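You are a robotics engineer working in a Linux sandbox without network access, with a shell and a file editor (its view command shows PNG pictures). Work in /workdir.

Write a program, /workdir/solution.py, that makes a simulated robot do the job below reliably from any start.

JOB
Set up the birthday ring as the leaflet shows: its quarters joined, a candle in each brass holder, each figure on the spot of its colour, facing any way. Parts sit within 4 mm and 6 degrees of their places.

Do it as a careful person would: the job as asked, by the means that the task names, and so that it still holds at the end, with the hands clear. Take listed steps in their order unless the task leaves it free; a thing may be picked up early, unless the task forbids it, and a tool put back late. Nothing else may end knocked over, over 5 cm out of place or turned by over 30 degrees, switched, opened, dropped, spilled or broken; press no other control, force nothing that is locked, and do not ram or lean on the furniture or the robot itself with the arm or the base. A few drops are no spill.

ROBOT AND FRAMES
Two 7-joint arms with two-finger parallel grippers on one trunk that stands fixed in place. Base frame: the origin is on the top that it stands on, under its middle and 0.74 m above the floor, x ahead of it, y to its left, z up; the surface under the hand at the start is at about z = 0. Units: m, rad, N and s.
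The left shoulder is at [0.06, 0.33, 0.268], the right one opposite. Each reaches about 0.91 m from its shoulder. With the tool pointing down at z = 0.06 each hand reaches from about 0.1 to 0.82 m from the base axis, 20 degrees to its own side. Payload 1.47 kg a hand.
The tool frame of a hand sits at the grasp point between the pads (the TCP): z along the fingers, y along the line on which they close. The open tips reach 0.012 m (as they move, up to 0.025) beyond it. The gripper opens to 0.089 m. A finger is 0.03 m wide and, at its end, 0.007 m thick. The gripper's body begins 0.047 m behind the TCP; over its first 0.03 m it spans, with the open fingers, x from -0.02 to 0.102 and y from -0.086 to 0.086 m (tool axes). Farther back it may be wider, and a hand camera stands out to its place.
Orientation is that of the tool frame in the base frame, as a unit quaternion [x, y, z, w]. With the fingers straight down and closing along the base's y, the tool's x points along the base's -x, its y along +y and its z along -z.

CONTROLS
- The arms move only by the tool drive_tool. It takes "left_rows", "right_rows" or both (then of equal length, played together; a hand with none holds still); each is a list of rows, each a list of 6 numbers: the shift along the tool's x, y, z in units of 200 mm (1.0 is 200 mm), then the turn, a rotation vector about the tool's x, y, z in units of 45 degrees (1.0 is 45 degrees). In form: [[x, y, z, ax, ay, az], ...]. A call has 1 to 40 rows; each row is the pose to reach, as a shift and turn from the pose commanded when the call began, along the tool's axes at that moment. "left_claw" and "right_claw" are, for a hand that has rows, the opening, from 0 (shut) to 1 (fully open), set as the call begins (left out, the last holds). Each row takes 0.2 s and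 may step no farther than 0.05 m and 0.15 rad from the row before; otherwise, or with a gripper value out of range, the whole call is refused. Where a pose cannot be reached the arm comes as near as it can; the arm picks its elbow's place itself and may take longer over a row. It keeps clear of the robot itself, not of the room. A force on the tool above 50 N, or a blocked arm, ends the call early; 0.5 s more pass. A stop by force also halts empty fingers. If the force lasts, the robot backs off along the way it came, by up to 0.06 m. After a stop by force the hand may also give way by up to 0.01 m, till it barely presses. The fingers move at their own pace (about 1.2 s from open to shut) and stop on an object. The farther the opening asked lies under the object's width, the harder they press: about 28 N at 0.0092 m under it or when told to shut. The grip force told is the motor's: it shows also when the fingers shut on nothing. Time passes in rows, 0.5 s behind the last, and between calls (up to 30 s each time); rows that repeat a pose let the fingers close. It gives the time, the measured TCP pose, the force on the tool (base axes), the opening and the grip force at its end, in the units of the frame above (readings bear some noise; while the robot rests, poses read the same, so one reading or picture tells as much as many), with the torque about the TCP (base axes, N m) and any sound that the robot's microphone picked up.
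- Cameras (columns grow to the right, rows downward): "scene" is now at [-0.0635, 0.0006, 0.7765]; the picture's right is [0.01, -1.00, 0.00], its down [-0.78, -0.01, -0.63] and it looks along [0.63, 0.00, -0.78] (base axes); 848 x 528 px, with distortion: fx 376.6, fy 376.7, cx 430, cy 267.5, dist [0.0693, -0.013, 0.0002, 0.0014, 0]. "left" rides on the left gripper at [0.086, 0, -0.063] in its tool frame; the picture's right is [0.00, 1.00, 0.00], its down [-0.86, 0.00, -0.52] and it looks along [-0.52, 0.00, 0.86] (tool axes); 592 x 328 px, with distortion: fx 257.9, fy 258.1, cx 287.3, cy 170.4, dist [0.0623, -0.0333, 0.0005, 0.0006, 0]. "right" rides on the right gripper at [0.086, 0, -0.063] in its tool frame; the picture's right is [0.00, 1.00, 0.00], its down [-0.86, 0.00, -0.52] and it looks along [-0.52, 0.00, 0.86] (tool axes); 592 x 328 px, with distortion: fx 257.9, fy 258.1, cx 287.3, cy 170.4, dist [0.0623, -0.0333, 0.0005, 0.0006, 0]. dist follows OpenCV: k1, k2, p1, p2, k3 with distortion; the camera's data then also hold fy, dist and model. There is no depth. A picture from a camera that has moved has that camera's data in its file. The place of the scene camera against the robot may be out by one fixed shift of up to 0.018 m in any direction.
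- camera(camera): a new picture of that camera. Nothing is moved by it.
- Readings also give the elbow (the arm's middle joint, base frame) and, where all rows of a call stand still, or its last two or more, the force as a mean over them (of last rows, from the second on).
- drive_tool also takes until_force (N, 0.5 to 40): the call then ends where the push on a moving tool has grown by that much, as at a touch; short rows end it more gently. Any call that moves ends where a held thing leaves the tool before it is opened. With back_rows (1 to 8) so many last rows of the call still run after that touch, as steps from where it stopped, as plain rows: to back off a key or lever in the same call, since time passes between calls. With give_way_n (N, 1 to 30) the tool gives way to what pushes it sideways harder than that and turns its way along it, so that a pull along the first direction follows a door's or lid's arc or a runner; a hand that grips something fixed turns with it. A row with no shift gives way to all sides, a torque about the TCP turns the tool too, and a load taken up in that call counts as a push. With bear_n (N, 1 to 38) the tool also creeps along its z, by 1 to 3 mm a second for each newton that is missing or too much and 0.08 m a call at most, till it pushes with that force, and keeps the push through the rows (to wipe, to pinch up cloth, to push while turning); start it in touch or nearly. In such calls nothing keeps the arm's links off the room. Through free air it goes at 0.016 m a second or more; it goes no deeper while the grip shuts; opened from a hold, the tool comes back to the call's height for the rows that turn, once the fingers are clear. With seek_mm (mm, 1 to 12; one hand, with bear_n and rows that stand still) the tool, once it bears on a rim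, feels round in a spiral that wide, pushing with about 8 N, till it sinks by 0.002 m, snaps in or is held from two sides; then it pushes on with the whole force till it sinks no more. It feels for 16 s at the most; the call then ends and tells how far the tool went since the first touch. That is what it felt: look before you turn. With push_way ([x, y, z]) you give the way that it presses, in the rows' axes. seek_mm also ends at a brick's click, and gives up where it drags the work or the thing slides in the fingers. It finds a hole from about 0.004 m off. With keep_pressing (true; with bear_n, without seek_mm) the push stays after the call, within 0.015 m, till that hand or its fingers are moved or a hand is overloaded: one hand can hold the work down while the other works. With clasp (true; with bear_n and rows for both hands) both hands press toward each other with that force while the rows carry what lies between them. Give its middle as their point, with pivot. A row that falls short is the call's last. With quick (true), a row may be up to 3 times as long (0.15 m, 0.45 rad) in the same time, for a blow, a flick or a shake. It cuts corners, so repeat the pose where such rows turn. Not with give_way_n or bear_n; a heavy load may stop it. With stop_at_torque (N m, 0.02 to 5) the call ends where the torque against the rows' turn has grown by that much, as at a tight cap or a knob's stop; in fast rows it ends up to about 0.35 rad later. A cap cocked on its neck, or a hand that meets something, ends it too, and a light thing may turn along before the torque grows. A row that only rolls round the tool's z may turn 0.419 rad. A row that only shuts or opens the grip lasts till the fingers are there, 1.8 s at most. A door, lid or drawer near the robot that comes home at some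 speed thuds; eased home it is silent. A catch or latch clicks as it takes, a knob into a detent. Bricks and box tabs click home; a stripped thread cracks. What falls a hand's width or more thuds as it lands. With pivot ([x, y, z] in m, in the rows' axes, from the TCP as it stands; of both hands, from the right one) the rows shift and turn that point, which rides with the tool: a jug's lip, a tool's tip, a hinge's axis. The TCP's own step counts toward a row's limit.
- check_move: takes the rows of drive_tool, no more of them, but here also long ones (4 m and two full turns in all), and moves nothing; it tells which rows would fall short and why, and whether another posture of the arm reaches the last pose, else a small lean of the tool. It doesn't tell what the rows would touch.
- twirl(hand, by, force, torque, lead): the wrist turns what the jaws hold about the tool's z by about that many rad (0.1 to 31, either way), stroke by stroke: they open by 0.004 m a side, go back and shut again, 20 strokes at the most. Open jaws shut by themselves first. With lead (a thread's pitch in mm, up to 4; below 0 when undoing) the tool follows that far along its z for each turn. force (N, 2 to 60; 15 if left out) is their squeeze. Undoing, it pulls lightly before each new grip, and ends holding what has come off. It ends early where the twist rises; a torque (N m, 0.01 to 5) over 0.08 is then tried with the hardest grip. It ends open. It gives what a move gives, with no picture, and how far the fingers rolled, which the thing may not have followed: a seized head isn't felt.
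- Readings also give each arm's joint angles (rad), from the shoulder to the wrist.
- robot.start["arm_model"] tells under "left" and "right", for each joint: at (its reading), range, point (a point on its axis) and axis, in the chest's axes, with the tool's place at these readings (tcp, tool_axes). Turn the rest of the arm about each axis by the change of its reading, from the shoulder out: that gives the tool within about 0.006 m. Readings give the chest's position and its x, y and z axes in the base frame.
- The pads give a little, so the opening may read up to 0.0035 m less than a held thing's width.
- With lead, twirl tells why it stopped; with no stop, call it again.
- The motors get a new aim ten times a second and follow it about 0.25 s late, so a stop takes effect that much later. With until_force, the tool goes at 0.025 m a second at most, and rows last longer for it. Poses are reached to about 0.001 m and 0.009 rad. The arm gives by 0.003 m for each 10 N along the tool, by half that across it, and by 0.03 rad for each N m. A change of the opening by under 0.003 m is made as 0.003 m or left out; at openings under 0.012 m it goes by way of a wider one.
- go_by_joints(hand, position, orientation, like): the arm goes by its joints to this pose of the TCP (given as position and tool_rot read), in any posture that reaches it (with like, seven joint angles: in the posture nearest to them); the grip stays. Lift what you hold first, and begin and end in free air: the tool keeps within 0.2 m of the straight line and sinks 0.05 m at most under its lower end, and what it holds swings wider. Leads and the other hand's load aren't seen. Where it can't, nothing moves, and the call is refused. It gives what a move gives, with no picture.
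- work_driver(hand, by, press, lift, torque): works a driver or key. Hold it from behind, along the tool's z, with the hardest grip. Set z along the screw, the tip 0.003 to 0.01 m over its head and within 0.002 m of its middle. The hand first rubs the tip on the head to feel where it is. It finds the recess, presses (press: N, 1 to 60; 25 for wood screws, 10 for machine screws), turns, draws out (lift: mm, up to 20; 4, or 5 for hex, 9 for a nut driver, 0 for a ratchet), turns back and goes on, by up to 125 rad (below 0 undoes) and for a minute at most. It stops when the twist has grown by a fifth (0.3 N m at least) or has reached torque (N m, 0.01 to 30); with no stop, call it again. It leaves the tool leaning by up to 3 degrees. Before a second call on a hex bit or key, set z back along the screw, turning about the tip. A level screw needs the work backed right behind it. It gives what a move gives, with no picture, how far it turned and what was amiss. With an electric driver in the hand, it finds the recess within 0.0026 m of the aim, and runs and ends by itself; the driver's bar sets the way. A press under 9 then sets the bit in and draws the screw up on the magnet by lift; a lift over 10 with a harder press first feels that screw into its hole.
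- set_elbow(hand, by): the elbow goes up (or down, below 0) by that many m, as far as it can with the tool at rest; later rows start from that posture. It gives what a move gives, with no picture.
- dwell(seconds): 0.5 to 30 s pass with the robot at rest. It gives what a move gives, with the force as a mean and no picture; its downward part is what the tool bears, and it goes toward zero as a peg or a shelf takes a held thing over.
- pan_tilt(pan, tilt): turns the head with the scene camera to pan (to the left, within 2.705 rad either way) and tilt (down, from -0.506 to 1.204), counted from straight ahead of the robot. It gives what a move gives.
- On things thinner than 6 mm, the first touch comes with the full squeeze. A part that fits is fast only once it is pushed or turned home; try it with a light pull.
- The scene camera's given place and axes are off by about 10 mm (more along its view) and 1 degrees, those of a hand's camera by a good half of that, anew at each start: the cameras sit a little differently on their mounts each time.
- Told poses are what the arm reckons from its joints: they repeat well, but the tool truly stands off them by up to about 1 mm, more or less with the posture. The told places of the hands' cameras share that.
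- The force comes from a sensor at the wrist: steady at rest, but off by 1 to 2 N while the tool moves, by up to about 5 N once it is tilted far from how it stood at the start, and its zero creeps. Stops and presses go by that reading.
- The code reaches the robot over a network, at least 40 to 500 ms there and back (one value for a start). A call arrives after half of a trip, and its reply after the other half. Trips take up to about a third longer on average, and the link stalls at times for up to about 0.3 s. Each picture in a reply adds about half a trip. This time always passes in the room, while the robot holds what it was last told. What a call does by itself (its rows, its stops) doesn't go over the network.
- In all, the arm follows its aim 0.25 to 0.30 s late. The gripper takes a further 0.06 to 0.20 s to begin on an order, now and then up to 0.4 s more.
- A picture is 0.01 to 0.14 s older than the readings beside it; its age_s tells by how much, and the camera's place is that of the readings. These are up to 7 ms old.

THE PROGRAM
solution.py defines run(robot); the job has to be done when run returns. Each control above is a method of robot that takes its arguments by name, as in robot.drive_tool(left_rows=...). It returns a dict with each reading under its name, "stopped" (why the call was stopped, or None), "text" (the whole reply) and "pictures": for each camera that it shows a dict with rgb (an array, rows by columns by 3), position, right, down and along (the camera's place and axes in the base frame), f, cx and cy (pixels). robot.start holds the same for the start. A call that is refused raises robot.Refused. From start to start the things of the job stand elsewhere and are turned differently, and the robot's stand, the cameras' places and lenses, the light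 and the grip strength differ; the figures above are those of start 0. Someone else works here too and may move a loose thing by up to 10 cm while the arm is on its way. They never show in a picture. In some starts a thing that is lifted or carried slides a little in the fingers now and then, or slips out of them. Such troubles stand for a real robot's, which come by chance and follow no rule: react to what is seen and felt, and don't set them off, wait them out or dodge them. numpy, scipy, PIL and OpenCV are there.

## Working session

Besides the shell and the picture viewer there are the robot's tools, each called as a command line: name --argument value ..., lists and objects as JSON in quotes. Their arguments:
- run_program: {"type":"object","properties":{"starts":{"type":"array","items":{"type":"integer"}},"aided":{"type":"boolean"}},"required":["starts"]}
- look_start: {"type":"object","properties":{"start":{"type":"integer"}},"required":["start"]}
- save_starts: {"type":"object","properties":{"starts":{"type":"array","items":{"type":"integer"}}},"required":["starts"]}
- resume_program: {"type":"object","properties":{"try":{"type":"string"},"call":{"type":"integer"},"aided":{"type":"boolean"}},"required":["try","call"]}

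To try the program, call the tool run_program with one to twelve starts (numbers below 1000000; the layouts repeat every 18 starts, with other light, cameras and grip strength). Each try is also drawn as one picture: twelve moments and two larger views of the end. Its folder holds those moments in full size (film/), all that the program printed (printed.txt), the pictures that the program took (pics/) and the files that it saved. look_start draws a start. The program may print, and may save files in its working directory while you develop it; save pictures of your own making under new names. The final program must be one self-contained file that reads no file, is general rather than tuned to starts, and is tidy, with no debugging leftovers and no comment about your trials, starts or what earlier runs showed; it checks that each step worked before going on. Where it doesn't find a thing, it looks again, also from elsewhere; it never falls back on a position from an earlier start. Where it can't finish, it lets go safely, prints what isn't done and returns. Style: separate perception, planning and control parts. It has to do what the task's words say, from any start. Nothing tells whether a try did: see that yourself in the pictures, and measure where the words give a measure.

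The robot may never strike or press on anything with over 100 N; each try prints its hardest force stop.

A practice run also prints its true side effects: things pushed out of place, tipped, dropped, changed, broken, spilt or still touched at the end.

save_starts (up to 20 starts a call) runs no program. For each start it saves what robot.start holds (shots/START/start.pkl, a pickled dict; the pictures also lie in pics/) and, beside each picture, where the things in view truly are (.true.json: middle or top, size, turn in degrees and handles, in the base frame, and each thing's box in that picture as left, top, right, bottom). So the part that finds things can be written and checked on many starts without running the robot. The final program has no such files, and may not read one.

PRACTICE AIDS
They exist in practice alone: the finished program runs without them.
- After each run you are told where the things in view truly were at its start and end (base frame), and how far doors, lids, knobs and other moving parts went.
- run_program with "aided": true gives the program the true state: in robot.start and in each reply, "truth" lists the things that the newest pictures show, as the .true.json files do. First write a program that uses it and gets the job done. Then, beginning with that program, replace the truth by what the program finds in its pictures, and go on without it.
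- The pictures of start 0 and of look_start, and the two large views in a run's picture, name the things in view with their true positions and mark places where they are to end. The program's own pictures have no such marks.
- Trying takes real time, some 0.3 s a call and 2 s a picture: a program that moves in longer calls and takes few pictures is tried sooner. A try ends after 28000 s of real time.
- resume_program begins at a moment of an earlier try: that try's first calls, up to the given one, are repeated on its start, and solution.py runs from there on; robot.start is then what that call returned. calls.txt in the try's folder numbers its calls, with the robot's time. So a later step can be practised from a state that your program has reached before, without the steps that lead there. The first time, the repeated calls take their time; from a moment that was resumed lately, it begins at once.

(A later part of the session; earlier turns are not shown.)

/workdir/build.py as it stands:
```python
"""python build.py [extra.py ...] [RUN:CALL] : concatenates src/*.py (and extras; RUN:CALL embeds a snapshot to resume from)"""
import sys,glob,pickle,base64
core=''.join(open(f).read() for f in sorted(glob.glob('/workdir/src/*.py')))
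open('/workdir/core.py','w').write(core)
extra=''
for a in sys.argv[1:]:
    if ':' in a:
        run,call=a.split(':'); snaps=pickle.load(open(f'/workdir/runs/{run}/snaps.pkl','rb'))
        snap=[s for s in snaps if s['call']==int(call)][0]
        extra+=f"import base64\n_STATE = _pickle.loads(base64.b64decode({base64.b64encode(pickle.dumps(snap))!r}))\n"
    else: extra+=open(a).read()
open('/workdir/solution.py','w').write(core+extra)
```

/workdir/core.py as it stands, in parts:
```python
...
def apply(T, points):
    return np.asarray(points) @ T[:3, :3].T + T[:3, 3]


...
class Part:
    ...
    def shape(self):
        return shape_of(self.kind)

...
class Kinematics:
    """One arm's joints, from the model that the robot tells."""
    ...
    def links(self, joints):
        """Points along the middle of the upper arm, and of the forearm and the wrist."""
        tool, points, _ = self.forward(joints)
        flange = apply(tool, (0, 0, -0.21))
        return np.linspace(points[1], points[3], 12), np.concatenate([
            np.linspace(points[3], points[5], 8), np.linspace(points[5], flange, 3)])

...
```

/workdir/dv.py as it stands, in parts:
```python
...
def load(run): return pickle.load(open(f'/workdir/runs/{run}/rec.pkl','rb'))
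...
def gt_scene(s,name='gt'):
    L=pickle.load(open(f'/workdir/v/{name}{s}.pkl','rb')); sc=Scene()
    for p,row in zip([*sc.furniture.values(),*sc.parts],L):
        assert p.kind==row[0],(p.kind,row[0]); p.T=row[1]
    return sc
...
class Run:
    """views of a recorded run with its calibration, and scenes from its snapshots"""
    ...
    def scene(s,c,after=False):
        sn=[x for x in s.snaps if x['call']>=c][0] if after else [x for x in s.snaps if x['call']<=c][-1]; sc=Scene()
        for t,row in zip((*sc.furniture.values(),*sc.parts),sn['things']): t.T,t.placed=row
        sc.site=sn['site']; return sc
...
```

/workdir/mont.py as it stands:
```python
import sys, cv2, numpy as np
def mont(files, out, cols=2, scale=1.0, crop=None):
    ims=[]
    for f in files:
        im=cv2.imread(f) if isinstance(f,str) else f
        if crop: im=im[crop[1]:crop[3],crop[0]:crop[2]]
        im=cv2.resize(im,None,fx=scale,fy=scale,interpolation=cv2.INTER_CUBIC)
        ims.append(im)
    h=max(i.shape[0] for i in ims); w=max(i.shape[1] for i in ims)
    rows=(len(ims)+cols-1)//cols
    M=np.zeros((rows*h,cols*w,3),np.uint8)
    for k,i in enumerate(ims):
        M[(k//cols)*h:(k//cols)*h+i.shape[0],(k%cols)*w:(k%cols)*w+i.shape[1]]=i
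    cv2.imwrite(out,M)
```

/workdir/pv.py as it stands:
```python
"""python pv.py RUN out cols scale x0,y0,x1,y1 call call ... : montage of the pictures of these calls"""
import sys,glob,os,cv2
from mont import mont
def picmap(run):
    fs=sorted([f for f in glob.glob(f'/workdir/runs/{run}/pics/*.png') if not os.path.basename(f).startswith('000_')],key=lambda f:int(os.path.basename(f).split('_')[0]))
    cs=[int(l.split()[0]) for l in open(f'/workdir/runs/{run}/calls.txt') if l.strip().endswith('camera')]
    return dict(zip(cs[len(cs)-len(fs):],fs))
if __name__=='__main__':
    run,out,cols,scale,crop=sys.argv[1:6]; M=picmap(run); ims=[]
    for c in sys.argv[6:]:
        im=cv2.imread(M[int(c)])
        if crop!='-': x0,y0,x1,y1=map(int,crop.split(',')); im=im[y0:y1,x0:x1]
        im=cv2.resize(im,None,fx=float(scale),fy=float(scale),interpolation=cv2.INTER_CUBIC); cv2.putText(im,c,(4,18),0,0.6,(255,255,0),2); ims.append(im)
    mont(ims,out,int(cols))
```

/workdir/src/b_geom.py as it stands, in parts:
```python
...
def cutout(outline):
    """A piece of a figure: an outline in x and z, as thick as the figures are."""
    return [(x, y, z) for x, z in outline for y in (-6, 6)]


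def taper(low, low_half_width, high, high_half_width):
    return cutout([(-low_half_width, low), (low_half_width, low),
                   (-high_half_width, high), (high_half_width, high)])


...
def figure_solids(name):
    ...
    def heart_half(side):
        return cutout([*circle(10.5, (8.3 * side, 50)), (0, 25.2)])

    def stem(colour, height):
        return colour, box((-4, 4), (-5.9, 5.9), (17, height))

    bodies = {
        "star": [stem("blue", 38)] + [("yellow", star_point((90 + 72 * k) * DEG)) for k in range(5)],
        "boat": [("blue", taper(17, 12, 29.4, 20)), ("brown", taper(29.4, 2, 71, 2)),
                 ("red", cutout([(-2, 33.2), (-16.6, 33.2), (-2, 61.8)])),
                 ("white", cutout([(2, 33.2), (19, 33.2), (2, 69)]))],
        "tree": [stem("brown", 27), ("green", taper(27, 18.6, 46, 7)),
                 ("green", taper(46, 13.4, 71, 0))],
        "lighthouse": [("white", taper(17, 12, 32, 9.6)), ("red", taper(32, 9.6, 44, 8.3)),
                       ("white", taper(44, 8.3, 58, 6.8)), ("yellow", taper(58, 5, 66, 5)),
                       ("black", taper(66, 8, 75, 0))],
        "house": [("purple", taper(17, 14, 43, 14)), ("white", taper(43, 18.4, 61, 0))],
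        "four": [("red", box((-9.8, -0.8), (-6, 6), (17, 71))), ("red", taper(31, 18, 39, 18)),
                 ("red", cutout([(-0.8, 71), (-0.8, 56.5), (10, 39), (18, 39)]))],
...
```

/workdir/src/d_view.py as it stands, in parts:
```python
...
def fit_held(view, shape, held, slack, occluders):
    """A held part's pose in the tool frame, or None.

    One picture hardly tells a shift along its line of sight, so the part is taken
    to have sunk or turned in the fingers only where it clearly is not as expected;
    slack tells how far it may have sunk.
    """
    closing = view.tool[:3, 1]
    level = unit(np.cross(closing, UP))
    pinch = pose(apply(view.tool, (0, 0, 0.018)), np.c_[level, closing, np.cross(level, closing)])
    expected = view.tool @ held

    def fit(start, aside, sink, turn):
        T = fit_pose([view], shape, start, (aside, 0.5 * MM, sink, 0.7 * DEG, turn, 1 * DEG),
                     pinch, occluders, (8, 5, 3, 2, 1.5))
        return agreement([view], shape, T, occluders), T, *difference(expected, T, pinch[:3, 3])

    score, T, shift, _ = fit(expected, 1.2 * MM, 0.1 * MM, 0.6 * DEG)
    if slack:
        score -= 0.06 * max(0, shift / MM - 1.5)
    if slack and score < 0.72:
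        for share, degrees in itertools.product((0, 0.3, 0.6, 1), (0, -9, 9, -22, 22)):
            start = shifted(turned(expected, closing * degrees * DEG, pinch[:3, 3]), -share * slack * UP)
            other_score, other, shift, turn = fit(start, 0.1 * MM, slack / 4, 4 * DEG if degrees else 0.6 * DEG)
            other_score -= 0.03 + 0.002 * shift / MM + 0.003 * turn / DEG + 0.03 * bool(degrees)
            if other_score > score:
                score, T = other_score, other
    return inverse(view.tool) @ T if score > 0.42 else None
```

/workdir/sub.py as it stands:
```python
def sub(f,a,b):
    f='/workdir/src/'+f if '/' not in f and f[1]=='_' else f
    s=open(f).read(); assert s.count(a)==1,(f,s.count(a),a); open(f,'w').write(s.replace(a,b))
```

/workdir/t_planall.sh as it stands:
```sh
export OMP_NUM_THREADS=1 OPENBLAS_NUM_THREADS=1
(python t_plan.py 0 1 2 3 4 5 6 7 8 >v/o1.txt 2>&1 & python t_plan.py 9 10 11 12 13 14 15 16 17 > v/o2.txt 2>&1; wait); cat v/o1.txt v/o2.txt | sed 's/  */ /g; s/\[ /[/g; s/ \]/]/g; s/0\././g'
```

View /workdir/v/a.png

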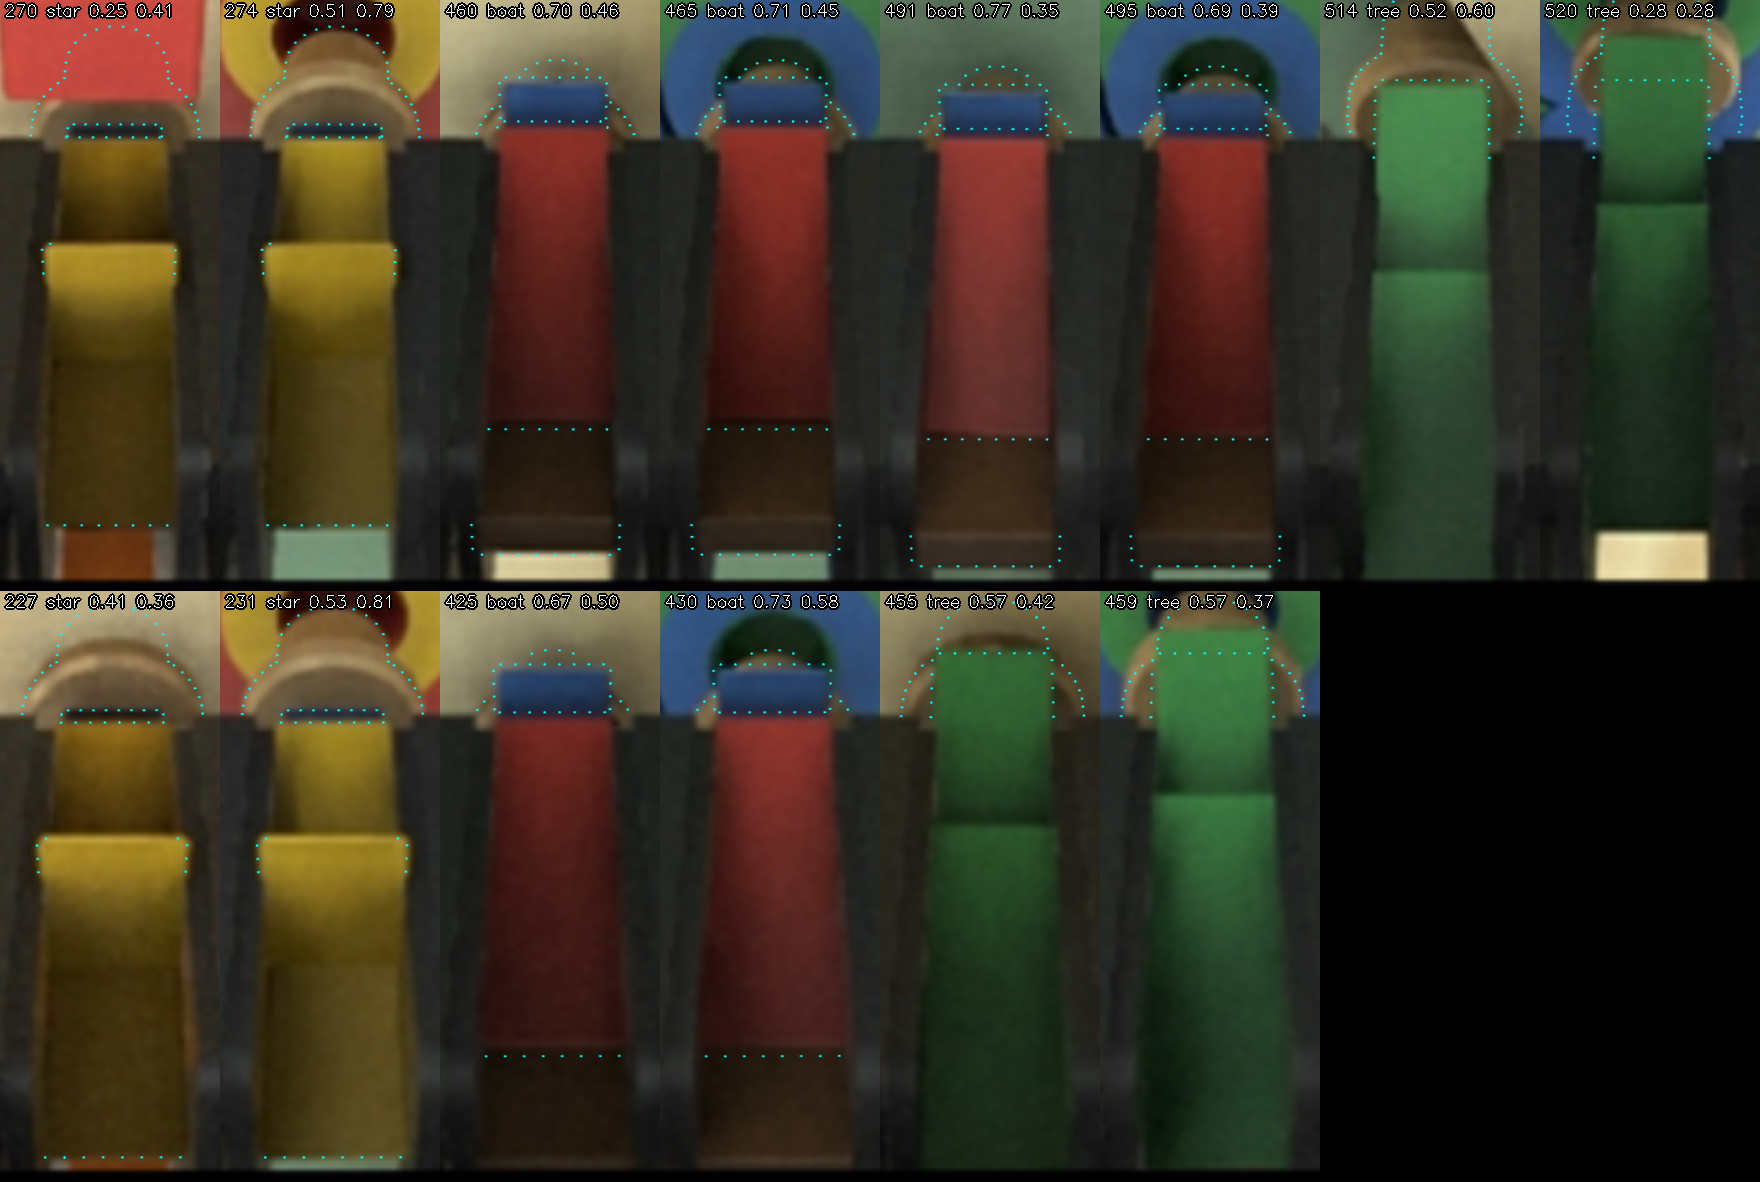

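```bash
cd /workdir && python - <<'E'
from sub import sub
sub('b_geom.py','''        "boat": [("blue", taper(17, 12, 29.4, 20)), ("brown", taper(29.4, 2, 71, 2)),
                 ("red", cutout([(-2, 33.2), (-16.6, 33.2), (-2, 61.8)])),
                 ("white", cutout([(2, 33.2), (19, 33.2), (2, 69)]))],''','''        "boat": [("blue", taper(17, 12, 29.5, 19.8)), ("brown", taper(29.5, 2, 71, 2)),
                 ("red", cutout([(-2, 33.4), (-16.1, 33.4), (-2, 61.2)])),
                 ("white", cutout([(2, 33.4), (18.7, 33.4), (2, 69)]))],''')
sub('d_view.py','if score > 0.42 else None','if score > 0.34 else None')
E
python build.py; for s in $(seq 0 17); do cp v/scene$s.pkl v/gt$s.pkl; done; cat v/plan.txt | cut -c1-135
```

```text
== start 0 site [.502 .002] 30 1.2s
 blocked: lighthouse l c15.9 (g.0 p13.4 r.1) w12 [.47 .411 .054] az30 lean40 -> [.55 .101 .059] az-30 lean40 FINAL ['candle']
 candle l c.6 (g.0 p.0 r.0) w12 [.441 .37 .072] az10 lean0 -> [.66 .1 .067] az-15 lean0 tilt0 13 11 1.3s
 moves 21 placed 20 8s
== start 1 site [.458 .014] 45 .8s
 boat r c7.1 (g2.4 p.1 r.0) w40 [.532 .092 .027] az100 lean56 -> [.625 .062 .035] az-75 lean40 tilt0 23 28 .1s
 heart r c6.8 (g2.9 p.1 r.0) w38 [.449 .093 .028] az67 lean46 -> [.609 -.041 .056] az120 lean50 tilt0 25 21 .1s
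 holder l c4.4 (g1.2 p.7 r.8) w21 [.618 .378 .051] az27 lean30 -> [.534 -.062 .052] az-45 lean30 FINAL 16 17 13.7s
 moves 22 placed 20 18s
== start 2 site [.49 -.002] 0 .5s
 house r c7.6 (g2.9 p.1 r.0) w37 [.495 .086 .029] az60 lean47 -> [.64 .078 .049] az-90 lean50 tilt0 17 26 .1s
 moves 21 placed 20 2s
== start 3 site [.498 -.01] 60 .5s
 moves 20 placed 20 4s
== start 4 site [.482 -.006] 0 .4s
 NO MOVE
 STUCK ['holder']
== start 5 site [.486 .002] 60 .5s
 blocked: holder l c14.4 (g.0 p12.7 r.0) w21 [.423 .408 .041] az-57 lean21 -> [.377 .394 .04] az-120 lean20 tilt0 ['candle']
 candle l c.5 (g.0 p.1 r.0) w12 [.448 .378 .072] az5 lean0 -> [.38 .28 .067] az-15 lean0 tilt0 10 5 4.8s
 holder l c2.3 (g.0 p.7 r.0) w21 [.423 .408 .041] az-57 lean21 -> [.382 .394 .04] az-75 lean20 tilt0 11 6 3.1s
 holder l c1.8 (g.0 p.6 r.0) w21 [.378 .398 .041] az-135 lean10 -> [.383 .341 .041] az15 lean10 tilt0 13 25 9.8s
 holder r c4.7 (g.0 p2.8 r.1) w21 [.378 .334 .04] az75 lean20 -> [.575 -.051 .046] az-15 lean20 FINAL 13 18 15.0s
 fish l c2.1 (g.0 p.0 r.3) w12 [.522 .378 .062] az-90 lean1 -> [.36 .38 .056] az15 lean0 tilt0 14 17 4.1s
 fish l c1.2 (g.0 p.3 r.3) w12 [.36 .38 .056] az15 lean0 -> [.36 .38 .056] az15 lean0 tilt0 3 3 4.5s
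 fish l c1.2 (g.0 p.3 r.3) w12 [.36 .38 .056] az15 lean0 -> [.36 .38 .056] az15 lean0 tilt0 3 3 4.9s
 fish l c1.2 (g.0 p.3 r.3) w12 [.36 .38 .056] az15 lean0 -> [.36 .38 .056] az15 lean0 tilt0 3 3 4.8s
 fish l c1.2 (g.0 p.3 r.3) w12 [.36 .38 .056] az15 lean0 -> [.36 .38 .056] az15 lean0 tilt0 3 3 4.8s
 fish l c1.2 (g.0 p.3 r.3) w12 [.36 .38 .056] az15 lean0 -> [.36 .38 .056] az15 lean0 tilt0 3 3 4.7s
 fish l c1.2 (g.0 p.3 r.3) w12 [.36 .38 .056] az15 lean0 -> [.36 .38 .056] az15 lean0 tilt0 3 3 5.2s
 fish l c1.2 (g.0 p.3 r.3) w12 [.36 .38 .056] az15 lean0 -> [.36 .38 .056] az15 lean0 tilt0 3 3 4.9s
 fish l c1.2 (g.0 p.3 r.3) w12 [.36 .38 .056] az15 lean0 -> [.36 .38 .056] az15 lean0 tilt0 3 3 4.7s
 fish l c1.2 (g.0 p.3 r.3) w12 [.36 .38 .056] az15 lean0 -> [.36 .38 .056] az15 lean0 tilt0 3 3 4.9s
 fish l c1.2 (g.0 p.3 r.3) w12 [.36 .38 .056] az15 lean0 -> [.36 .38 .056] az15 lean0 tilt0 3 3 4.9s
 candle r c2.5 (g.3 p.4 r.0) w12 [.445 .311 .076] az58 lean20 -> [.576 -.056 .093] az30 lean20 FINAL 10 12 53.8s
 moves 33 placed 19 156s
== start 6 site [.486 .002] 0 .6s
 boat r c7.3 (g2.4 p.1 r.1) w40 [.471 .111 .028] az90 lean46 -> [.585 -.201 .041] az75 lean50 tilt0 21 17 .1s
 holder r c3.5 (g.6 p.0 r.1) w21 [.638 .127 .033] az79 lean38 -> [.64 .08 .031] az-90 lean40 tilt0 15 26 .1s
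 STUCK ['holder']
== start 7 site [.474 -.002] 0 .5s
 NO MOVE
 holder l c5.7 (g.6 p.3 r1.2) w21 [.703 .169 .043] az-39 lean50 -> [.578 .004 .048] az-45 lean50 FINAL 13 8 1.1s
 STUCK ['holder']
== start 8 site [.462 .026] 45 .5s
 heart l c11.4 (g2.9 p.1 r.1) w38 [.524 .126 .027] az-79 lean4 -> [.62 .052 .028] az-90 lean5 tilt95 14 6 1.0s
 heart r c7.1 (g2.4 p.2 r.0) w38 [.62 .035 .027] az90 lean45 -> [.62 .08 .053] az-90 lean50 tilt0 21 27 .1s
 moves 22 placed 20 4s
== start 9 site [.466 -.006] 60 1.3s
 STUCK ['green']
== start 10 site [.47 .002] 0 .5s
 house r c7.6 (g2.9 p.1 r.0) w37 [.558 .073 .029] az55 lean46 -> [.64 .038 .049] az-90 lean50 tilt0 16 26 .3s
 NO MOVE
 NO MOVE
 STUCK ['holder', 'holder']
== start 11 site [.498 .006] 15 .5s
 holder r c4.4 (g.6 p.1 r.1) w21 [.646 .125 .032] az91 lean38 -> [.64 .08 .031] az-90 lean40 tilt0 20 27 .1s
 holder l c6.4 (g1.2 p3.0 r.0) w21 [.713 .228 .045] az-24 lean30 -> [.378 .319 .046] az15 lean30 tilt0 18 33 2.7s
 holder r c1.7 (g.0 p.0 r.1) w21 [.378 .317 .041] az60 lean10 -> [.527 -.103 .047] az105 lean10 FINAL 12 14 6.6s
 lighthouse l c3.8 (g.3 p1.3 r.4) w12 [.717 .333 .061] az66 lean19 -> [.576 .09 .067] az90 lean20 FINAL None 10 11.6s
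 tree l c6.6 (g1.4 p.2 r1.2) w12 [.591 .307 .071] az62 lean50 -> [.597 -.015 .071] az-45 lean50 FINAL 15 28 1.7s
 boat r c8.5 (g.8 p1.3 r.0) w12 [.711 .157 .055] az88 lean60 -> [.563 -.085 .061] az45 lean60 FINAL 12 14 .8s
 candle l c1.7 (g.0 p.0 r.8) w12 [.444 .316 .07] az3 lean20 -> [.601 .037 .087] az-30 lean20 FINAL 10 11 22.3s
 candle l c2.8 (g.8 p.0 r1.1) w12 [.442 .377 .094] az5 lean20 -> [.522 -.096 .11] az-45 lean20 FINAL 12 14 42.3s
 moves 22 placed 20 104s
== start 12 site [.45 -.006] 30 .6s
 blocked: four l c13.4 (g.0 p12.2 r.0) w12 [.356 .411 .055] az-101 lean21 -> [.398 -.104 .061] az-45 lean20 FINAL ['candle']
 candle l c.5 (g.0 p.1 r.0) w12 [.399 .379 .072] az3 lean0 -> [.62 .1 .067] az-15 lean0 tilt0 15 11 .4s
 moves 21 placed 20 3s
== start 13 site [.534 .03] 45 .6s
 blocked: blue r c18.7 (g.7 p.0 r8.2) w50 [.462 .024 .027] az-8 lean0 -> [.624 .093 .027] az125 lean0 FINAL ['holder', 'holder']
 holder r c1.9 (g.0 p.0 r.0) w21 [.661 .073 .041] az27 lean10 -> [.378 .137 .041] az60 lean10 tilt0 16 10 .7s
 holder l c6.0 (g.6 p2.4 r.0) w21 [.667 .257 .049] az-18 lean40 -> [.378 .144 .043] az-60 lean40 tilt0 9 13 6.4s
 STUCK ['holder']
== start 14 site [.49 .002] 15 .5s
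 moves 20 placed 20 4s
== start 15 site [.486 -.006] 15 .5s
 moves 20 placed 20 2s
== start 16 site [.486 .002] 0 1.0s
 house l c11.1 (g2.3 p.4 r.0) w37 [.686 .096 .028] az-70 lean5 -> [.612 .072 .029] az-135 lean5 tilt95 13 12 2.9s
 house l c7.6 (g2.4 p1.4 r.0) w37 [.61 .07 .028] az-135 lean35 -> [.621 .095 .043] az15 lean60 tilt0 8 27 .3s
 NO MOVE
 STUCK ['holder']
== start 17 site [.494 -.002] 30 .6s
 moves 20 placed 20 7s
```

```bash
cd /workdir && grep -i "lean[ts] \|leant" runs/009_start3/printed.txt runs/010*/printed.txt runs/011*/printed.txt | cut -c1-260 | head; cat t4.py | head -40; python - <<'E'
import pickle
st=pickle.load(open('shots/3/start.pkl','rb'))
import numpy as np; np.set_printoptions(precision=3,suppress=True)
m=st['arm_model']['left']
for k in m: print(k,np.array(m[k]).round(3).tolist())
E
ls runs/011_start14/film
```

```text
runs/009_start3/printed.txt:[241]     !! the left upper arm leant on something, up to 13 N
runs/009_start3/printed.txt:[242]     !! the left upper arm leant on something, up to 15 N
runs/009_start3/printed.txt:[243]     !! the left upper arm leant on something, up to 16 N
runs/009_start3/printed.txt:[244]     !! the left upper arm leant on something, up to 15 N
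runs/009_start3/printed.txt:[258]     !! the left tool went since the first touch: [0.0008, 0.0007, -0.007] | the left upper arm leant on something, up to 15 N | stopped in row 2 (left hand): it sank and bears again, or is held from two sides; the commanded po
runs/009_start3/printed.txt:[259]     !! the left upper arm leant on something, up to 11 N
runs/009_start3/printed.txt:[263]     !! the left tool went since the first touch: [-0.0002, -0.0012, -0.0194] | the left upper arm leant on something, up to 10 N | stopped in row 2 (left hand): it sank and bears again, or is held from two sides; the commanded
runs/009_start3/printed.txt:[264]     !! the left upper arm leant on something, up to 9 N
runs/009_start3/printed.txt:[265]     !! the left upper arm leant on something, up to 10 N
from dv import *
held={'red':[145,147,169,306,310,314,1118,1142,1146],'blue':[366,370,412,458,487,516,591,630],'green':[198,200,204,208,275,279],'board':[173,175,233,389,433,462]}
allh=sum(held.values(),[])
V=pic_views('009_start3',3,lambda c:0.0195 if c in allh else 0.0888 if c<57 else 0.03)
sh=shape_of('holder'); g=[g for g in grasps_of('holder')[0] if g.cost==0 and g.T[2,2]<-0.999][0]
S={};ims=[]
def take(name,v,T,occ=()):
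    lab,own,d=labels(v,[(sh,T),*occ])
    for mat in ('brass','bore'):
        m=cv2.erode(((own==0)&(lab==MATERIAL[mat])).astype(np.uint8),np.ones((3,3),np.uint8))>0
        f=v.rgb[m]; S.setdefault(mat if mat=='bore' else name,[]).append(f[np.random.permutation(len(f))[:400]])
for name,cs in held.items():
  for c in cs:
    v=V[c]; T0=v.tool@inverse(g.T)
    T=fit_pose([v],sh,T0,(.0015,.0005,.0008,.01,.02,.01),v.tool@pose((0,0,.018)),(),(7,4,2.5,1.5))
    D=inverse(v.tool)@T; print(c,((D[:3,3]-inverse(g.T)[:3,3])*1000).round(1),round(D[0,2]/DEG,1),round(agreement([v],sh,T),2),end='; ')
    take(name,v,T)
    if c in (145,198,366,458,173): ims.append(overlay(v,[(sh,T)],3,crop=(apply(T,sh.middle*1.3),125)))
Q=pose((0.5,-0.012,0),rot_z(-30*DEG)); n=0
for c in sorted(V.M):
    if not 297<=c<=940 or c in allh or c%3: continue
    v=V[c]; T=pose((0.596,-0.066,0.006))
    if np.linalg.norm(v.T[:3,3]-T[:3,3])<0.3 and v.shows(T[:3,3]+.025*UP) and (np.abs(v.project(T[:3,3])[0]/v.size-.5)<.42).all():
        T=fit_pose([v],sh,T,(.002,.002,.0002,.001,.001,.001),None,[(shape_of('green'),Q)])
        a=agreement([v],sh,T,[(shape_of('green'),Q)]); print(c,round(a,2),end='; ')
        if a<.5: continue
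        take('green',v,T,[(shape_of('green'),Q)]); n+=1
        if n%3==0 and len(ims)<10: ims.append(overlay(v,[(sh,T),(shape_of('green'),Q)],4,crop=(apply(T,sh.middle*1.6),125)))
    del V[c]
mont(ims,'v/a.png',5)
for name,X in S.items():
    X=np.concatenate(X); fit=colour_table()[colour_codes(X),MATERIAL['bore' if name=='bore' else 'brass']]; print('\n',name,len(X),'mean fit',fit.mean().round(2),(fit<.4).mean().round(2))
    for m,L,w in gmm(colour_features(X if name=='bore' else X[fit<.5]),3 if name=='bore' else 2): print(round(w,2),tuple(int(round(a*1000)) for a in m),tuple(int(round(a*1000)) for a in L[np.tril_indices(3)]))
at [1.068, -0.824, -0.778, 2.106, -0.545, 1.674, -2.726]
range [[-3.054, 3.054], [-2.025, 2.059], [-3.054, 3.054], [-0.052, 3.159], [-3.054, 3.054], [-1.658, 3.107], [-3.054, 3.054]]
point [[0.06, 0.33, 0.0], [0.06, 0.33, 0.0], [-0.044, 0.518, 0.199], [0.001, 0.514, 0.226], [0.322, 0.416, 0.328], [0.322, 0.416, 0.328], [0.392, 0.385, 0.231]]
axis [[0.0, 0.0, -1.0], [0.876, 0.482, 0.0], [0.354, -0.643, -0.679], [0.394, 0.761, -0.515], [-0.91, 0.401, -0.104], [0.403, 0.915, 0.0], [-0.001, 0.0, 1.0]]
00_0s.png
01_36s.png
02_116s.png
03_167s.png
04_233s.png
05_333s.png
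06_519s.png
07_724s.png
08_899s.png
09_1055s.png
10_1301s.png
11_1502s.pngTraceback (most recent call last):
  File "<stdin>", line 5, in <module>
numpy._core._exceptions._UFuncOutputCastingError: Cannot cast ufunc 'multiply' output from dtype('float64') to dtype('bool') with casting rule 'same_kind'
```

View /workdir/runs/011_start14/film/10_1301s.png

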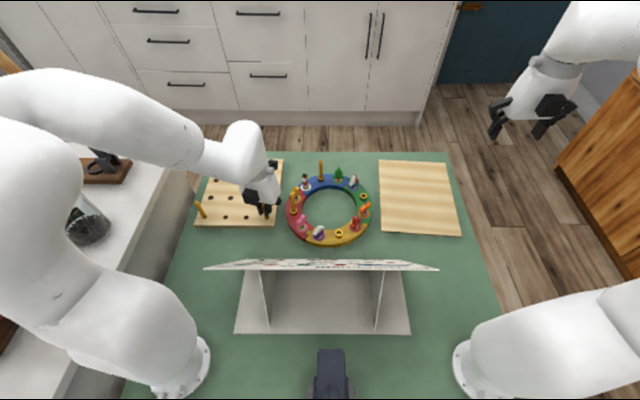

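```bash
cd /workdir && python - <<'E'
from dv import *
from scipy.spatial.distance import cdist
for s in range(18):
    L=gt_scene(s).furniture['leaflet'].T; c=apply(L,np.array([[-.15,.215,.27],[-.15,-.215,.27]])); print(s,c[0][:2],c[1][:2],round(np.linalg.norm(c[0]-(.06,.33,.268)),3),round(np.linalg.norm(c[1]-(.06,-.33,.268)),3))
for run,s in (('011_start14',14),('011_start17',17)):
    log=load(run); st=log[0][2]; L=Run(run).scene(100).furniture['leaflet']; P=apply(L.T,L.shape.probes)
    for h in ('left','right'):
        K=Kinematics(st['arm_model'][h],st['chest position']); d=[cdist(K.links(np.array(r[h+'_joint angles']))[0],P).min() for n,k,r in log if n=='drive_tool' and not isinstance(r,str)]
        print(run,h,np.sort(d)[:5])
E
```

```text
0 [0.1756 0.1818] [ 0.1976 -0.2476] 0.188 0.16
1 [0.1382 0.2183] [ 0.1036 -0.2103] 0.136 0.127
2 [0.1759 0.2255] [ 0.1593 -0.2042] 0.156 0.16
3 [0.1259 0.2185] [ 0.2104 -0.2031] 0.13 0.197
4 [0.2031 0.26  ] [ 0.1004 -0.1576] 0.159 0.177
5 [0.1475 0.2627] [ 0.16   -0.1672] 0.11 0.191
6 [0.152  0.2617] [ 0.1634 -0.1682] 0.115 0.192
7 [0.1109 0.2525] [ 0.1547 -0.1753] 0.093 0.181
8 [0.1333 0.2136] [ 0.1325 -0.2164] 0.138 0.135
9 [0.1094 0.1731] [ 0.1541 -0.2546] 0.165 0.121
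10 [0.1451 0.2173] [ 0.1197 -0.2119] 0.141 0.132
11 [0.1404 0.2587] [ 0.1981 -0.1675] 0.107 0.213
12 [0.1056 0.1844] [ 0.1155 -0.2455] 0.153 0.101
13 [0.1501 0.2816] [ 0.1879 -0.1468] 0.102 0.223
14 [0.165  0.2338] [ 0.168  -0.1962] 0.142 0.172
15 [0.2132 0.2403] [ 0.1048 -0.1758] 0.178 0.161
16 [0.1477 0.2318] [ 0.1581 -0.1981] 0.132 0.164
17 [0.1813 0.2301] [ 0.1704 -0.1998] 0.157 0.171
011_start14 left [0.0888 0.0888 0.089  0.089  0.0892]
011_start14 right [0.1134 0.1171 0.1179 0.118  0.1199]
011_start17 left [0.0885 0.0889 0.09   0.09   0.0908]
011_start17 right [0.0996 0.0999 0.1005 0.1053 0.1053]
```

```bash
cd /workdir && sed -i 's/^from dv import \*$/from dv import *\nimport os; core.UPPER_ARM_ROOM=float(os.environ.get("UA",core.UPPER_ARM_ROOM))/' t_plan.py && time UA=0.07 bash t_planall.sh | cut -c1-135
```

```text
== start 0 site [.502 .002] 30 1.2s
 blocked: lighthouse l c15.9 (g.0 p13.4 r.1) w12 [.47 .411 .054] az31 lean40 -> [.55 .101 .059] az-30 lean40 FINAL ['candle']
 candle l c.6 (g.0 p.0 r.0) w12 [.441 .37 .071] az1 lean0 -> [.66 .1 .067] az-15 lean0 tilt0 13 11 1.2s
 moves 21 placed 20 9s
== start 1 site [.458 .014] 45 .8s
 boat r c7.1 (g2.4 p.1 r.0) w40 [.532 .092 .028] az100 lean55 -> [.629 -.076 .036] az-60 lean40 tilt0 23 27 .1s
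 heart r c6.8 (g2.9 p.1 r.0) w38 [.449 .093 .029] az67 lean46 -> [.599 .086 .056] az165 lean50 tilt0 25 24 .1s
 moves 22 placed 20 2s
== start 2 site [.49 -.002] 0 .6s
 house r c7.6 (g2.9 p.1 r.0) w37 [.495 .086 .029] az60 lean47 -> [.64 .078 .049] az-90 lean50 tilt0 17 26 .1s
 moves 21 placed 20 2s
== start 3 site [.498 -.01] 60 .5s
 moves 20 placed 20 2s
== start 4 site [.482 -.002] 0 .5s
 NO MOVE
 STUCK ['holder']
== start 5 site [.486 .002] 150 .5s
 blocked: holder l c15.5 (g.0 p13.8 r.4) w21 [.423 .409 .041] az-52 lean21 -> [.575 -.051 .046] az165 lean20 FINAL ['candle']
 candle l c.4 (g.0 p.0 r.0) w12 [.448 .378 .072] az3 lean0 -> [.38 .28 .067] az-15 lean0 tilt0 11 5 1.6s
 moves 21 placed 20 7s
== start 6 site [.486 .002] 0 .6s
 boat r c7.2 (g2.4 p.1 r.0) w40 [.471 .11 .029] az90 lean45 -> [.585 -.201 .042] az75 lean50 tilt0 21 17 .1s
 holder r c3.4 (g.6 p.0 r.1) w21 [.638 .128 .033] az79 lean36 -> [.64 .08 .031] az-90 lean40 tilt0 15 26 .1s
 moves 22 placed 20 2s
== start 7 site [.474 -.002] 0 .4s
 NO MOVE
 holder l c4.0 (g1.2 p.7 r1.2) w21 [.667 .252 .051] az-10 lean19 -> [.586 -.003 .052] az-30 lean20 FINAL 14 9 31.7s
 STUCK ['holder']
== start 8 site [.462 .026] 45 .5s
 heart l c11.4 (g2.9 p.1 r.1) w38 [.524 .126 .027] az-79 lean4 -> [.62 .052 .028] az-90 lean5 tilt95 14 6 1.0s
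 heart r c7.1 (g2.4 p.2 r.0) w38 [.62 .035 .027] az90 lean45 -> [.625 .081 .053] az-75 lean50 tilt0 21 26 .1s
 moves 22 placed 20 4s
== start 9 site [.466 .006] 30 1.3s
 blocked: holder l c17.2 (g.6 p13.8 r.1) w21 [.451 .409 .043] az-86 lean39 -> [.375 -.049 .049] az0 lean40 FINAL ['candle']
 candle l c.4 (g.0 p.1 r.0) w12 [.448 .377 .071] az1 lean1 -> [.38 .3 .067] az0 lean0 tilt0 11 5 2.0s
 moves 21 placed 20 10s
== start 10 site [.47 .002] 0 .6s
 house r c7.9 (g2.9 p.1 r.3) w37 [.558 .073 .029] az55 lean46 -> [.609 -.061 .049] az120 lean50 tilt0 16 23 .1s
 holder r c4.6 (g.6 p.1 r.4) w21 [.678 .119 .03] az87 lean48 -> [.64 .08 .031] az-90 lean40 tilt0 19 27 .1s
 NO MOVE
 STUCK ['holder']
== start 11 site [.498 .006] 15 .5s
 holder r c4.2 (g.6 p.0 r.0) w21 [.646 .123 .032] az90 lean45 -> [.64 .082 .034] az-90 lean30 tilt0 21 29 .1s
 moves 21 placed 20 5s
== start 12 site [.454 .006] 0 .4s
 blocked: four l c13.4 (g.0 p12.2 r.0) w12 [.356 .411 .055] az-101 lean21 -> [.36 -.053 .061] az-75 lean20 FINAL ['candle']
 candle l c.5 (g.0 p.1 r.0) w12 [.399 .379 .072] az3 lean0 -> [.62 .1 .067] az-15 lean0 tilt0 14 11 .4s
 moves 21 placed 20 3s
== start 13 site [.53 .03] 45 .6s
 blocked: blue r c18.4 (g.7 p.0 r8.1) w50 [.5 .026 .027] az12 lean0 -> [.593 .119 .027] az145 lean0 FINAL ['holder', 'holder']
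 holder r c1.8 (g.0 p.0 r.0) w21 [.661 .072 .041] az39 lean9 -> [.378 .117 .041] az60 lean10 tilt0 16 10 .9s
 holder l c2.4 (g.6 p.8 r.6) w21 [.667 .317 .05] az6 lean10 -> [.604 .109 .05] az-15 lean10 FINAL 13 8 6.1s
 holder l c9.7 (g.6 p3.7 r.6) w21 [.66 .258 .047] az-13 lean59 -> [.602 -.038 .047] az-60 lean60 FINAL 9 15 8.9s
 blocked: boat l c32.5 (g2.4 p24.0 r1.1) w40 [.405 .409 .048] az88 lean60 -> [.627 .002 .053] az0 lean60 FINAL ['candle', 'candle']
 candle l c.2 (g.0 p.0 r.0) w12 [.449 .317 .072] az5 lean0 -> [.38 .14 .067] az-30 lean0 tilt0 8 7 1.4s
 blocked: boat l c2.5 (g2.4 p12.0 r1.1) w40 [.405 .409 .048] az88 lean60 -> [.627 .002 .053] az0 lean60 FINAL ['candle']
 candle l c.4 (g.0 p.1 r.0) w12 [.449 .379 .073] az2 lean0 -> [.38 .28 .067] az-15 lean0 tilt0 9 6 1.5s
 blocked: boat l c2.5 (g2.4 p12.0 r1.1) w40 [.405 .409 .048] az88 lean60 -> [.627 .002 .053] az0 lean60 FINAL ['candle']
 candle l c.2 (g.0 p.0 r.0) w12 [.38 .28 .067] az-15 lean0 -> [.38 .28 .067] az-15 lean0 tilt0 3 3 1.3s
 blocked: boat l c2.5 (g2.4 p12.0 r1.1) w40 [.405 .409 .048] az88 lean60 -> [.627 .002 .053] az0 lean60 FINAL ['candle']
 candle l c.2 (g.0 p.0 r.0) w12 [.38 .28 .067] az-15 lean0 -> [.38 .28 .067] az-15 lean0 tilt0 3 3 1.3s
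 blocked: boat l c2.5 (g2.4 p12.0 r1.1) w40 [.405 .409 .048] az88 lean60 -> [.627 .002 .053] az0 lean60 FINAL ['candle']
 candle l c.2 (g.0 p.0 r.0) w12 [.38 .28 .067] az-15 lean0 -> [.38 .28 .067] az-15 lean0 tilt0 3 3 1.3s
 blocked: boat l c2.5 (g2.4 p12.0 r1.1) w40 [.405 .409 .048] az88 lean60 -> [.627 .002 .053] az0 lean60 FINAL ['candle']
 candle l c.2 (g.0 p.0 r.0) w12 [.38 .28 .067] az-15 lean0 -> [.38 .28 .067] az-15 lean0 tilt0 3 3 1.3s
 blocked: boat l c2.5 (g2.4 p12.0 r1.1) w40 [.405 .409 .048] az88 lean60 -> [.627 .002 .053] az0 lean60 FINAL ['candle']
 candle l c.2 (g.0 p.0 r.0) w12 [.38 .28 .067] az-15 lean0 -> [.38 .28 .067] az-15 lean0 tilt0 3 3 1.3s
 blocked: boat l c2.5 (g2.4 p12.0 r1.1) w40 [.405 .409 .048] az88 lean60 -> [.627 .002 .053] az0 lean60 FINAL ['candle']
 candle l c.2 (g.0 p.0 r.0) w12 [.38 .28 .067] az-15 lean0 -> [.38 .28 .067] az-15 lean0 tilt0 3 3 1.3s
 blocked: boat l c2.5 (g2.4 p12.0 r1.1) w40 [.405 .409 .048] az88 lean60 -> [.627 .002 .053] az0 lean60 FINAL ['candle']
 candle l c.2 (g.0 p.0 r.0) w12 [.38 .28 .067] az-15 lean0 -> [.38 .28 .067] az-15 lean0 tilt0 3 3 1.3s
 blocked: boat l c2.5 (g2.4 p12.0 r1.1) w40 [.405 .409 .048] az88 lean60 -> [.627 .002 .053] az0 lean60 FINAL ['candle']
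 candle l c.2 (g.0 p.0 r.0) w12 [.38 .28 .067] az-15 lean0 -> [.38 .28 .067] az-15 lean0 tilt0 3 3 1.3s
 blocked: boat l c2.5 (g2.4 p12.0 r1.1) w40 [.405 .409 .048] az88 lean60 -> [.627 .002 .053] az0 lean60 FINAL ['candle']
 candle l c.2 (g.0 p.0 r.0) w12 [.38 .28 .067] az-15 lean0 -> [.38 .28 .067] az-15 lean0 tilt0 3 3 1.3s
 candle r c1.2 (g.0 p.0 r.0) w12 [.379 .278 .067] az60 lean10 -> [.606 -.049 .088] az30 lean10 FINAL 14 12 6.2s
 moves 31 placed 19 43s
== start 14 site [.49 .002] 15 .5s
 moves 20 placed 20 2s
== start 15 site [.486 -.006] 15 .5s
 moves 20 placed 20 2s
== start 16 site [.486 .002] 0 .5s
 house l c1.7 (g2.3 p.1 r.0) w37 [.686 .095 .029] az-70 lean5 -> [.612 .072 .029] az-135 lean5 tilt95 13 12 1.1s
 house l c6.5 (g2.4 p.2 r.2) w37 [.608 .068 .028] az45 lean45 -> [.621 .095 .046] az-165 lean50 tilt0 33 34 .1s
 NO MOVE
 STUCK ['holder']
== start 17 site [.498 -.002] 30 .5s
 moves 20 placed 20 2s
real	1m39.209s
user	3m9.232s
sys	0m0.216s
```

```bash
cd /workdir && wc -l src/*.py && ls && cat t_planall.sh && cat t_plan.py
```

```text
    22 src/a_head.py
   498 src/b_geom.py
    49 src/c_colours.py
   328 src/d_view.py
   140 src/e_search.py
   182 src/f_scene.py
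    79 src/g_grasp.py
   190 src/h_space.py
   285 src/i_plan.py
   139 src/k_arm.py
   125 src/l_look.py
   158 src/m_handle.py
   150 src/n_job.py
  2345 total
bak
boot.py
build.py
cal0.pkl
cal0.py
cal1.pkl
cal1.py
cals.pkl
core.py
dev.py
dv.py
meas.py
mont.py
pics
pv.py
rec.py
replay.py
run_survey.py
runs
shots
solution.py
src
start0
sub.py
t1.py
t10.py
t11.py
t12.py
t13.py
t2.py
t3.py
t4.py
t5.py
t6.py
t7.py
t8.py
t9.py
t_all.sh
t_cal.py
t_find.py
t_leaf.py
t_model.py
t_plan.py
t_planall.sh
train.py
util.py
v
x_ins.py
export OMP_NUM_THREADS=1 OPENBLAS_NUM_THREADS=1
(python t_plan.py 0 1 2 3 4 5 6 7 8 >v/o1.txt 2>&1 & python t_plan.py 9 10 11 12 13 14 15 16 17 > v/o2.txt 2>&1; wait); cat v/o1.txt v/o2.txt | sed 's/  */ /g; s/\[ /[/g; s/ \]/]/g; s/0\././g'
from dv import *
import os; core.UPPER_ARM_ROOM=float(os.environ.get("UA",core.UPPER_ARM_ROOM))
class FakeArm:
    def __init__(s,side,st):
        s.side=side; s.kinematics=Kinematics(st['arm_model'][side],st['chest position']); s.parked=True
        s.aim=pose((0.44,0.40,0.32) if side=='left' else (0.5,-0.42,0.3),tool_axes(0))
def desc(m):
    def d(T): az,le=azimuth_and_lean(T); return f'{T[:3,3].round(3)} az{az/DEG:.0f} lean{np.linalg.norm(le)/DEG:.0f}'
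    return f'{m.part.kind:10s} {m.arm.side[0]} c{m.cost:.1f} (g{m.grasp.cost:.1f} p{m.pick.cost:.1f} r{m.release.cost:.1f}) w{m.grasp.width*1000:.0f} {d(m.pick.way[0])} -> {d(m.release.way[0])} {"FINAL" if m.seat.final else "tilt%.0f"%(tilt_of(m.seat.T)/DEG)} {[b.kind for b in m.blockers] or ""}'
STEPS=[('blue',),('red','green'),('yellow',),('holder',),('star','boat','tree','lighthouse'),('house','four','heart','fish'),('candle',)]
def simulate(s,verbose=False):
    st=pickle.load(open(f'shots/{s}/start.pkl','rb')); sc=gt_scene(s); arms=[FakeArm(h,st) for h in('left','right')]
    P=Planner(sc,arms); t0=time.time(); P.choose_site(); print('== start',s,'site',P.site[:2,3],round(yaw_of(P.site)/DEG),f'{time.time()-t0:.1f}s')
    n=0
    def do(m,t):
        nonlocal n
        depth=0
        while m and m.blockers and depth<3:
            print('   blocked:',desc(m)); b=m.blockers[0]
            m=P.set_aside(b,[(m.pick.way[0][:3,3],0.12,6),(m.release.way[0][:3,3],0.08,6)]); depth+=1
        if m is None: print('   NO MOVE'); return False
        a=m.arm; n+=1; ar=Surroundings(sc); r1=find_route(ar,a.kinematics,a.kinematics.posture(a.aim),a.aim,m.pick.way[-1],[(m.grasp.hand,np.eye(4))])
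        j=a.kinematics.solve(m.pick.way[-1],a.kinematics.posture(m.pick.way[0]))
        r2=find_route(Surroundings(sc,[m.part]),a.kinematics,j,m.pick.way[-1],m.release.way[-1],[(m.grasp.hand,np.eye(4)),(m.part.shape,inverse(m.grasp.T))])
        if verbose or m.cost>5.5 or not m.seat.final or not r1 or not r2 or time.time()-t>6: print('  ',desc(m),r1 and len(r1),r2 and len(r2),f'{time.time()-t:.1f}s')
        m.part.T=m.release.way[0]@inverse(m.grasp.T); m.part.placed=m.seat.final
        for b in arms: b.parked=b is not a
        a.aim=m.release.way[-1] if a.kinematics.posture(m.release.way[-1]) is not None else a.aim
        return True
    for p in sc.parts:
        for _ in range(4):
            t=time.time()
            if p.upright or not do(P.set_aside(p),t): break
    for step in STEPS:
        for _ in range(14):
            todo=[p for p in sc.parts if p.kind in step and not p.placed]
            if not todo: break
            t=time.time(); ms=[]
            for p in todo:
                m=P.next_move(p)
                if m: ms.append(m)
                if m and m.cost<3.5: break
            if not ms or not do(min(ms,key=lambda m:m.cost),t): print('   STUCK',[p.kind for p in todo]); return
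    print('   moves',n,'placed',sum(p.placed for p in sc.parts),f'{time.time()-t0:.0f}s',flush=True)
    return sc
if __name__=='__main__':
    for s in map(int,[a for a in sys.argv[1:] if a!='v']): simulate(s,'v' in sys.argv)
```

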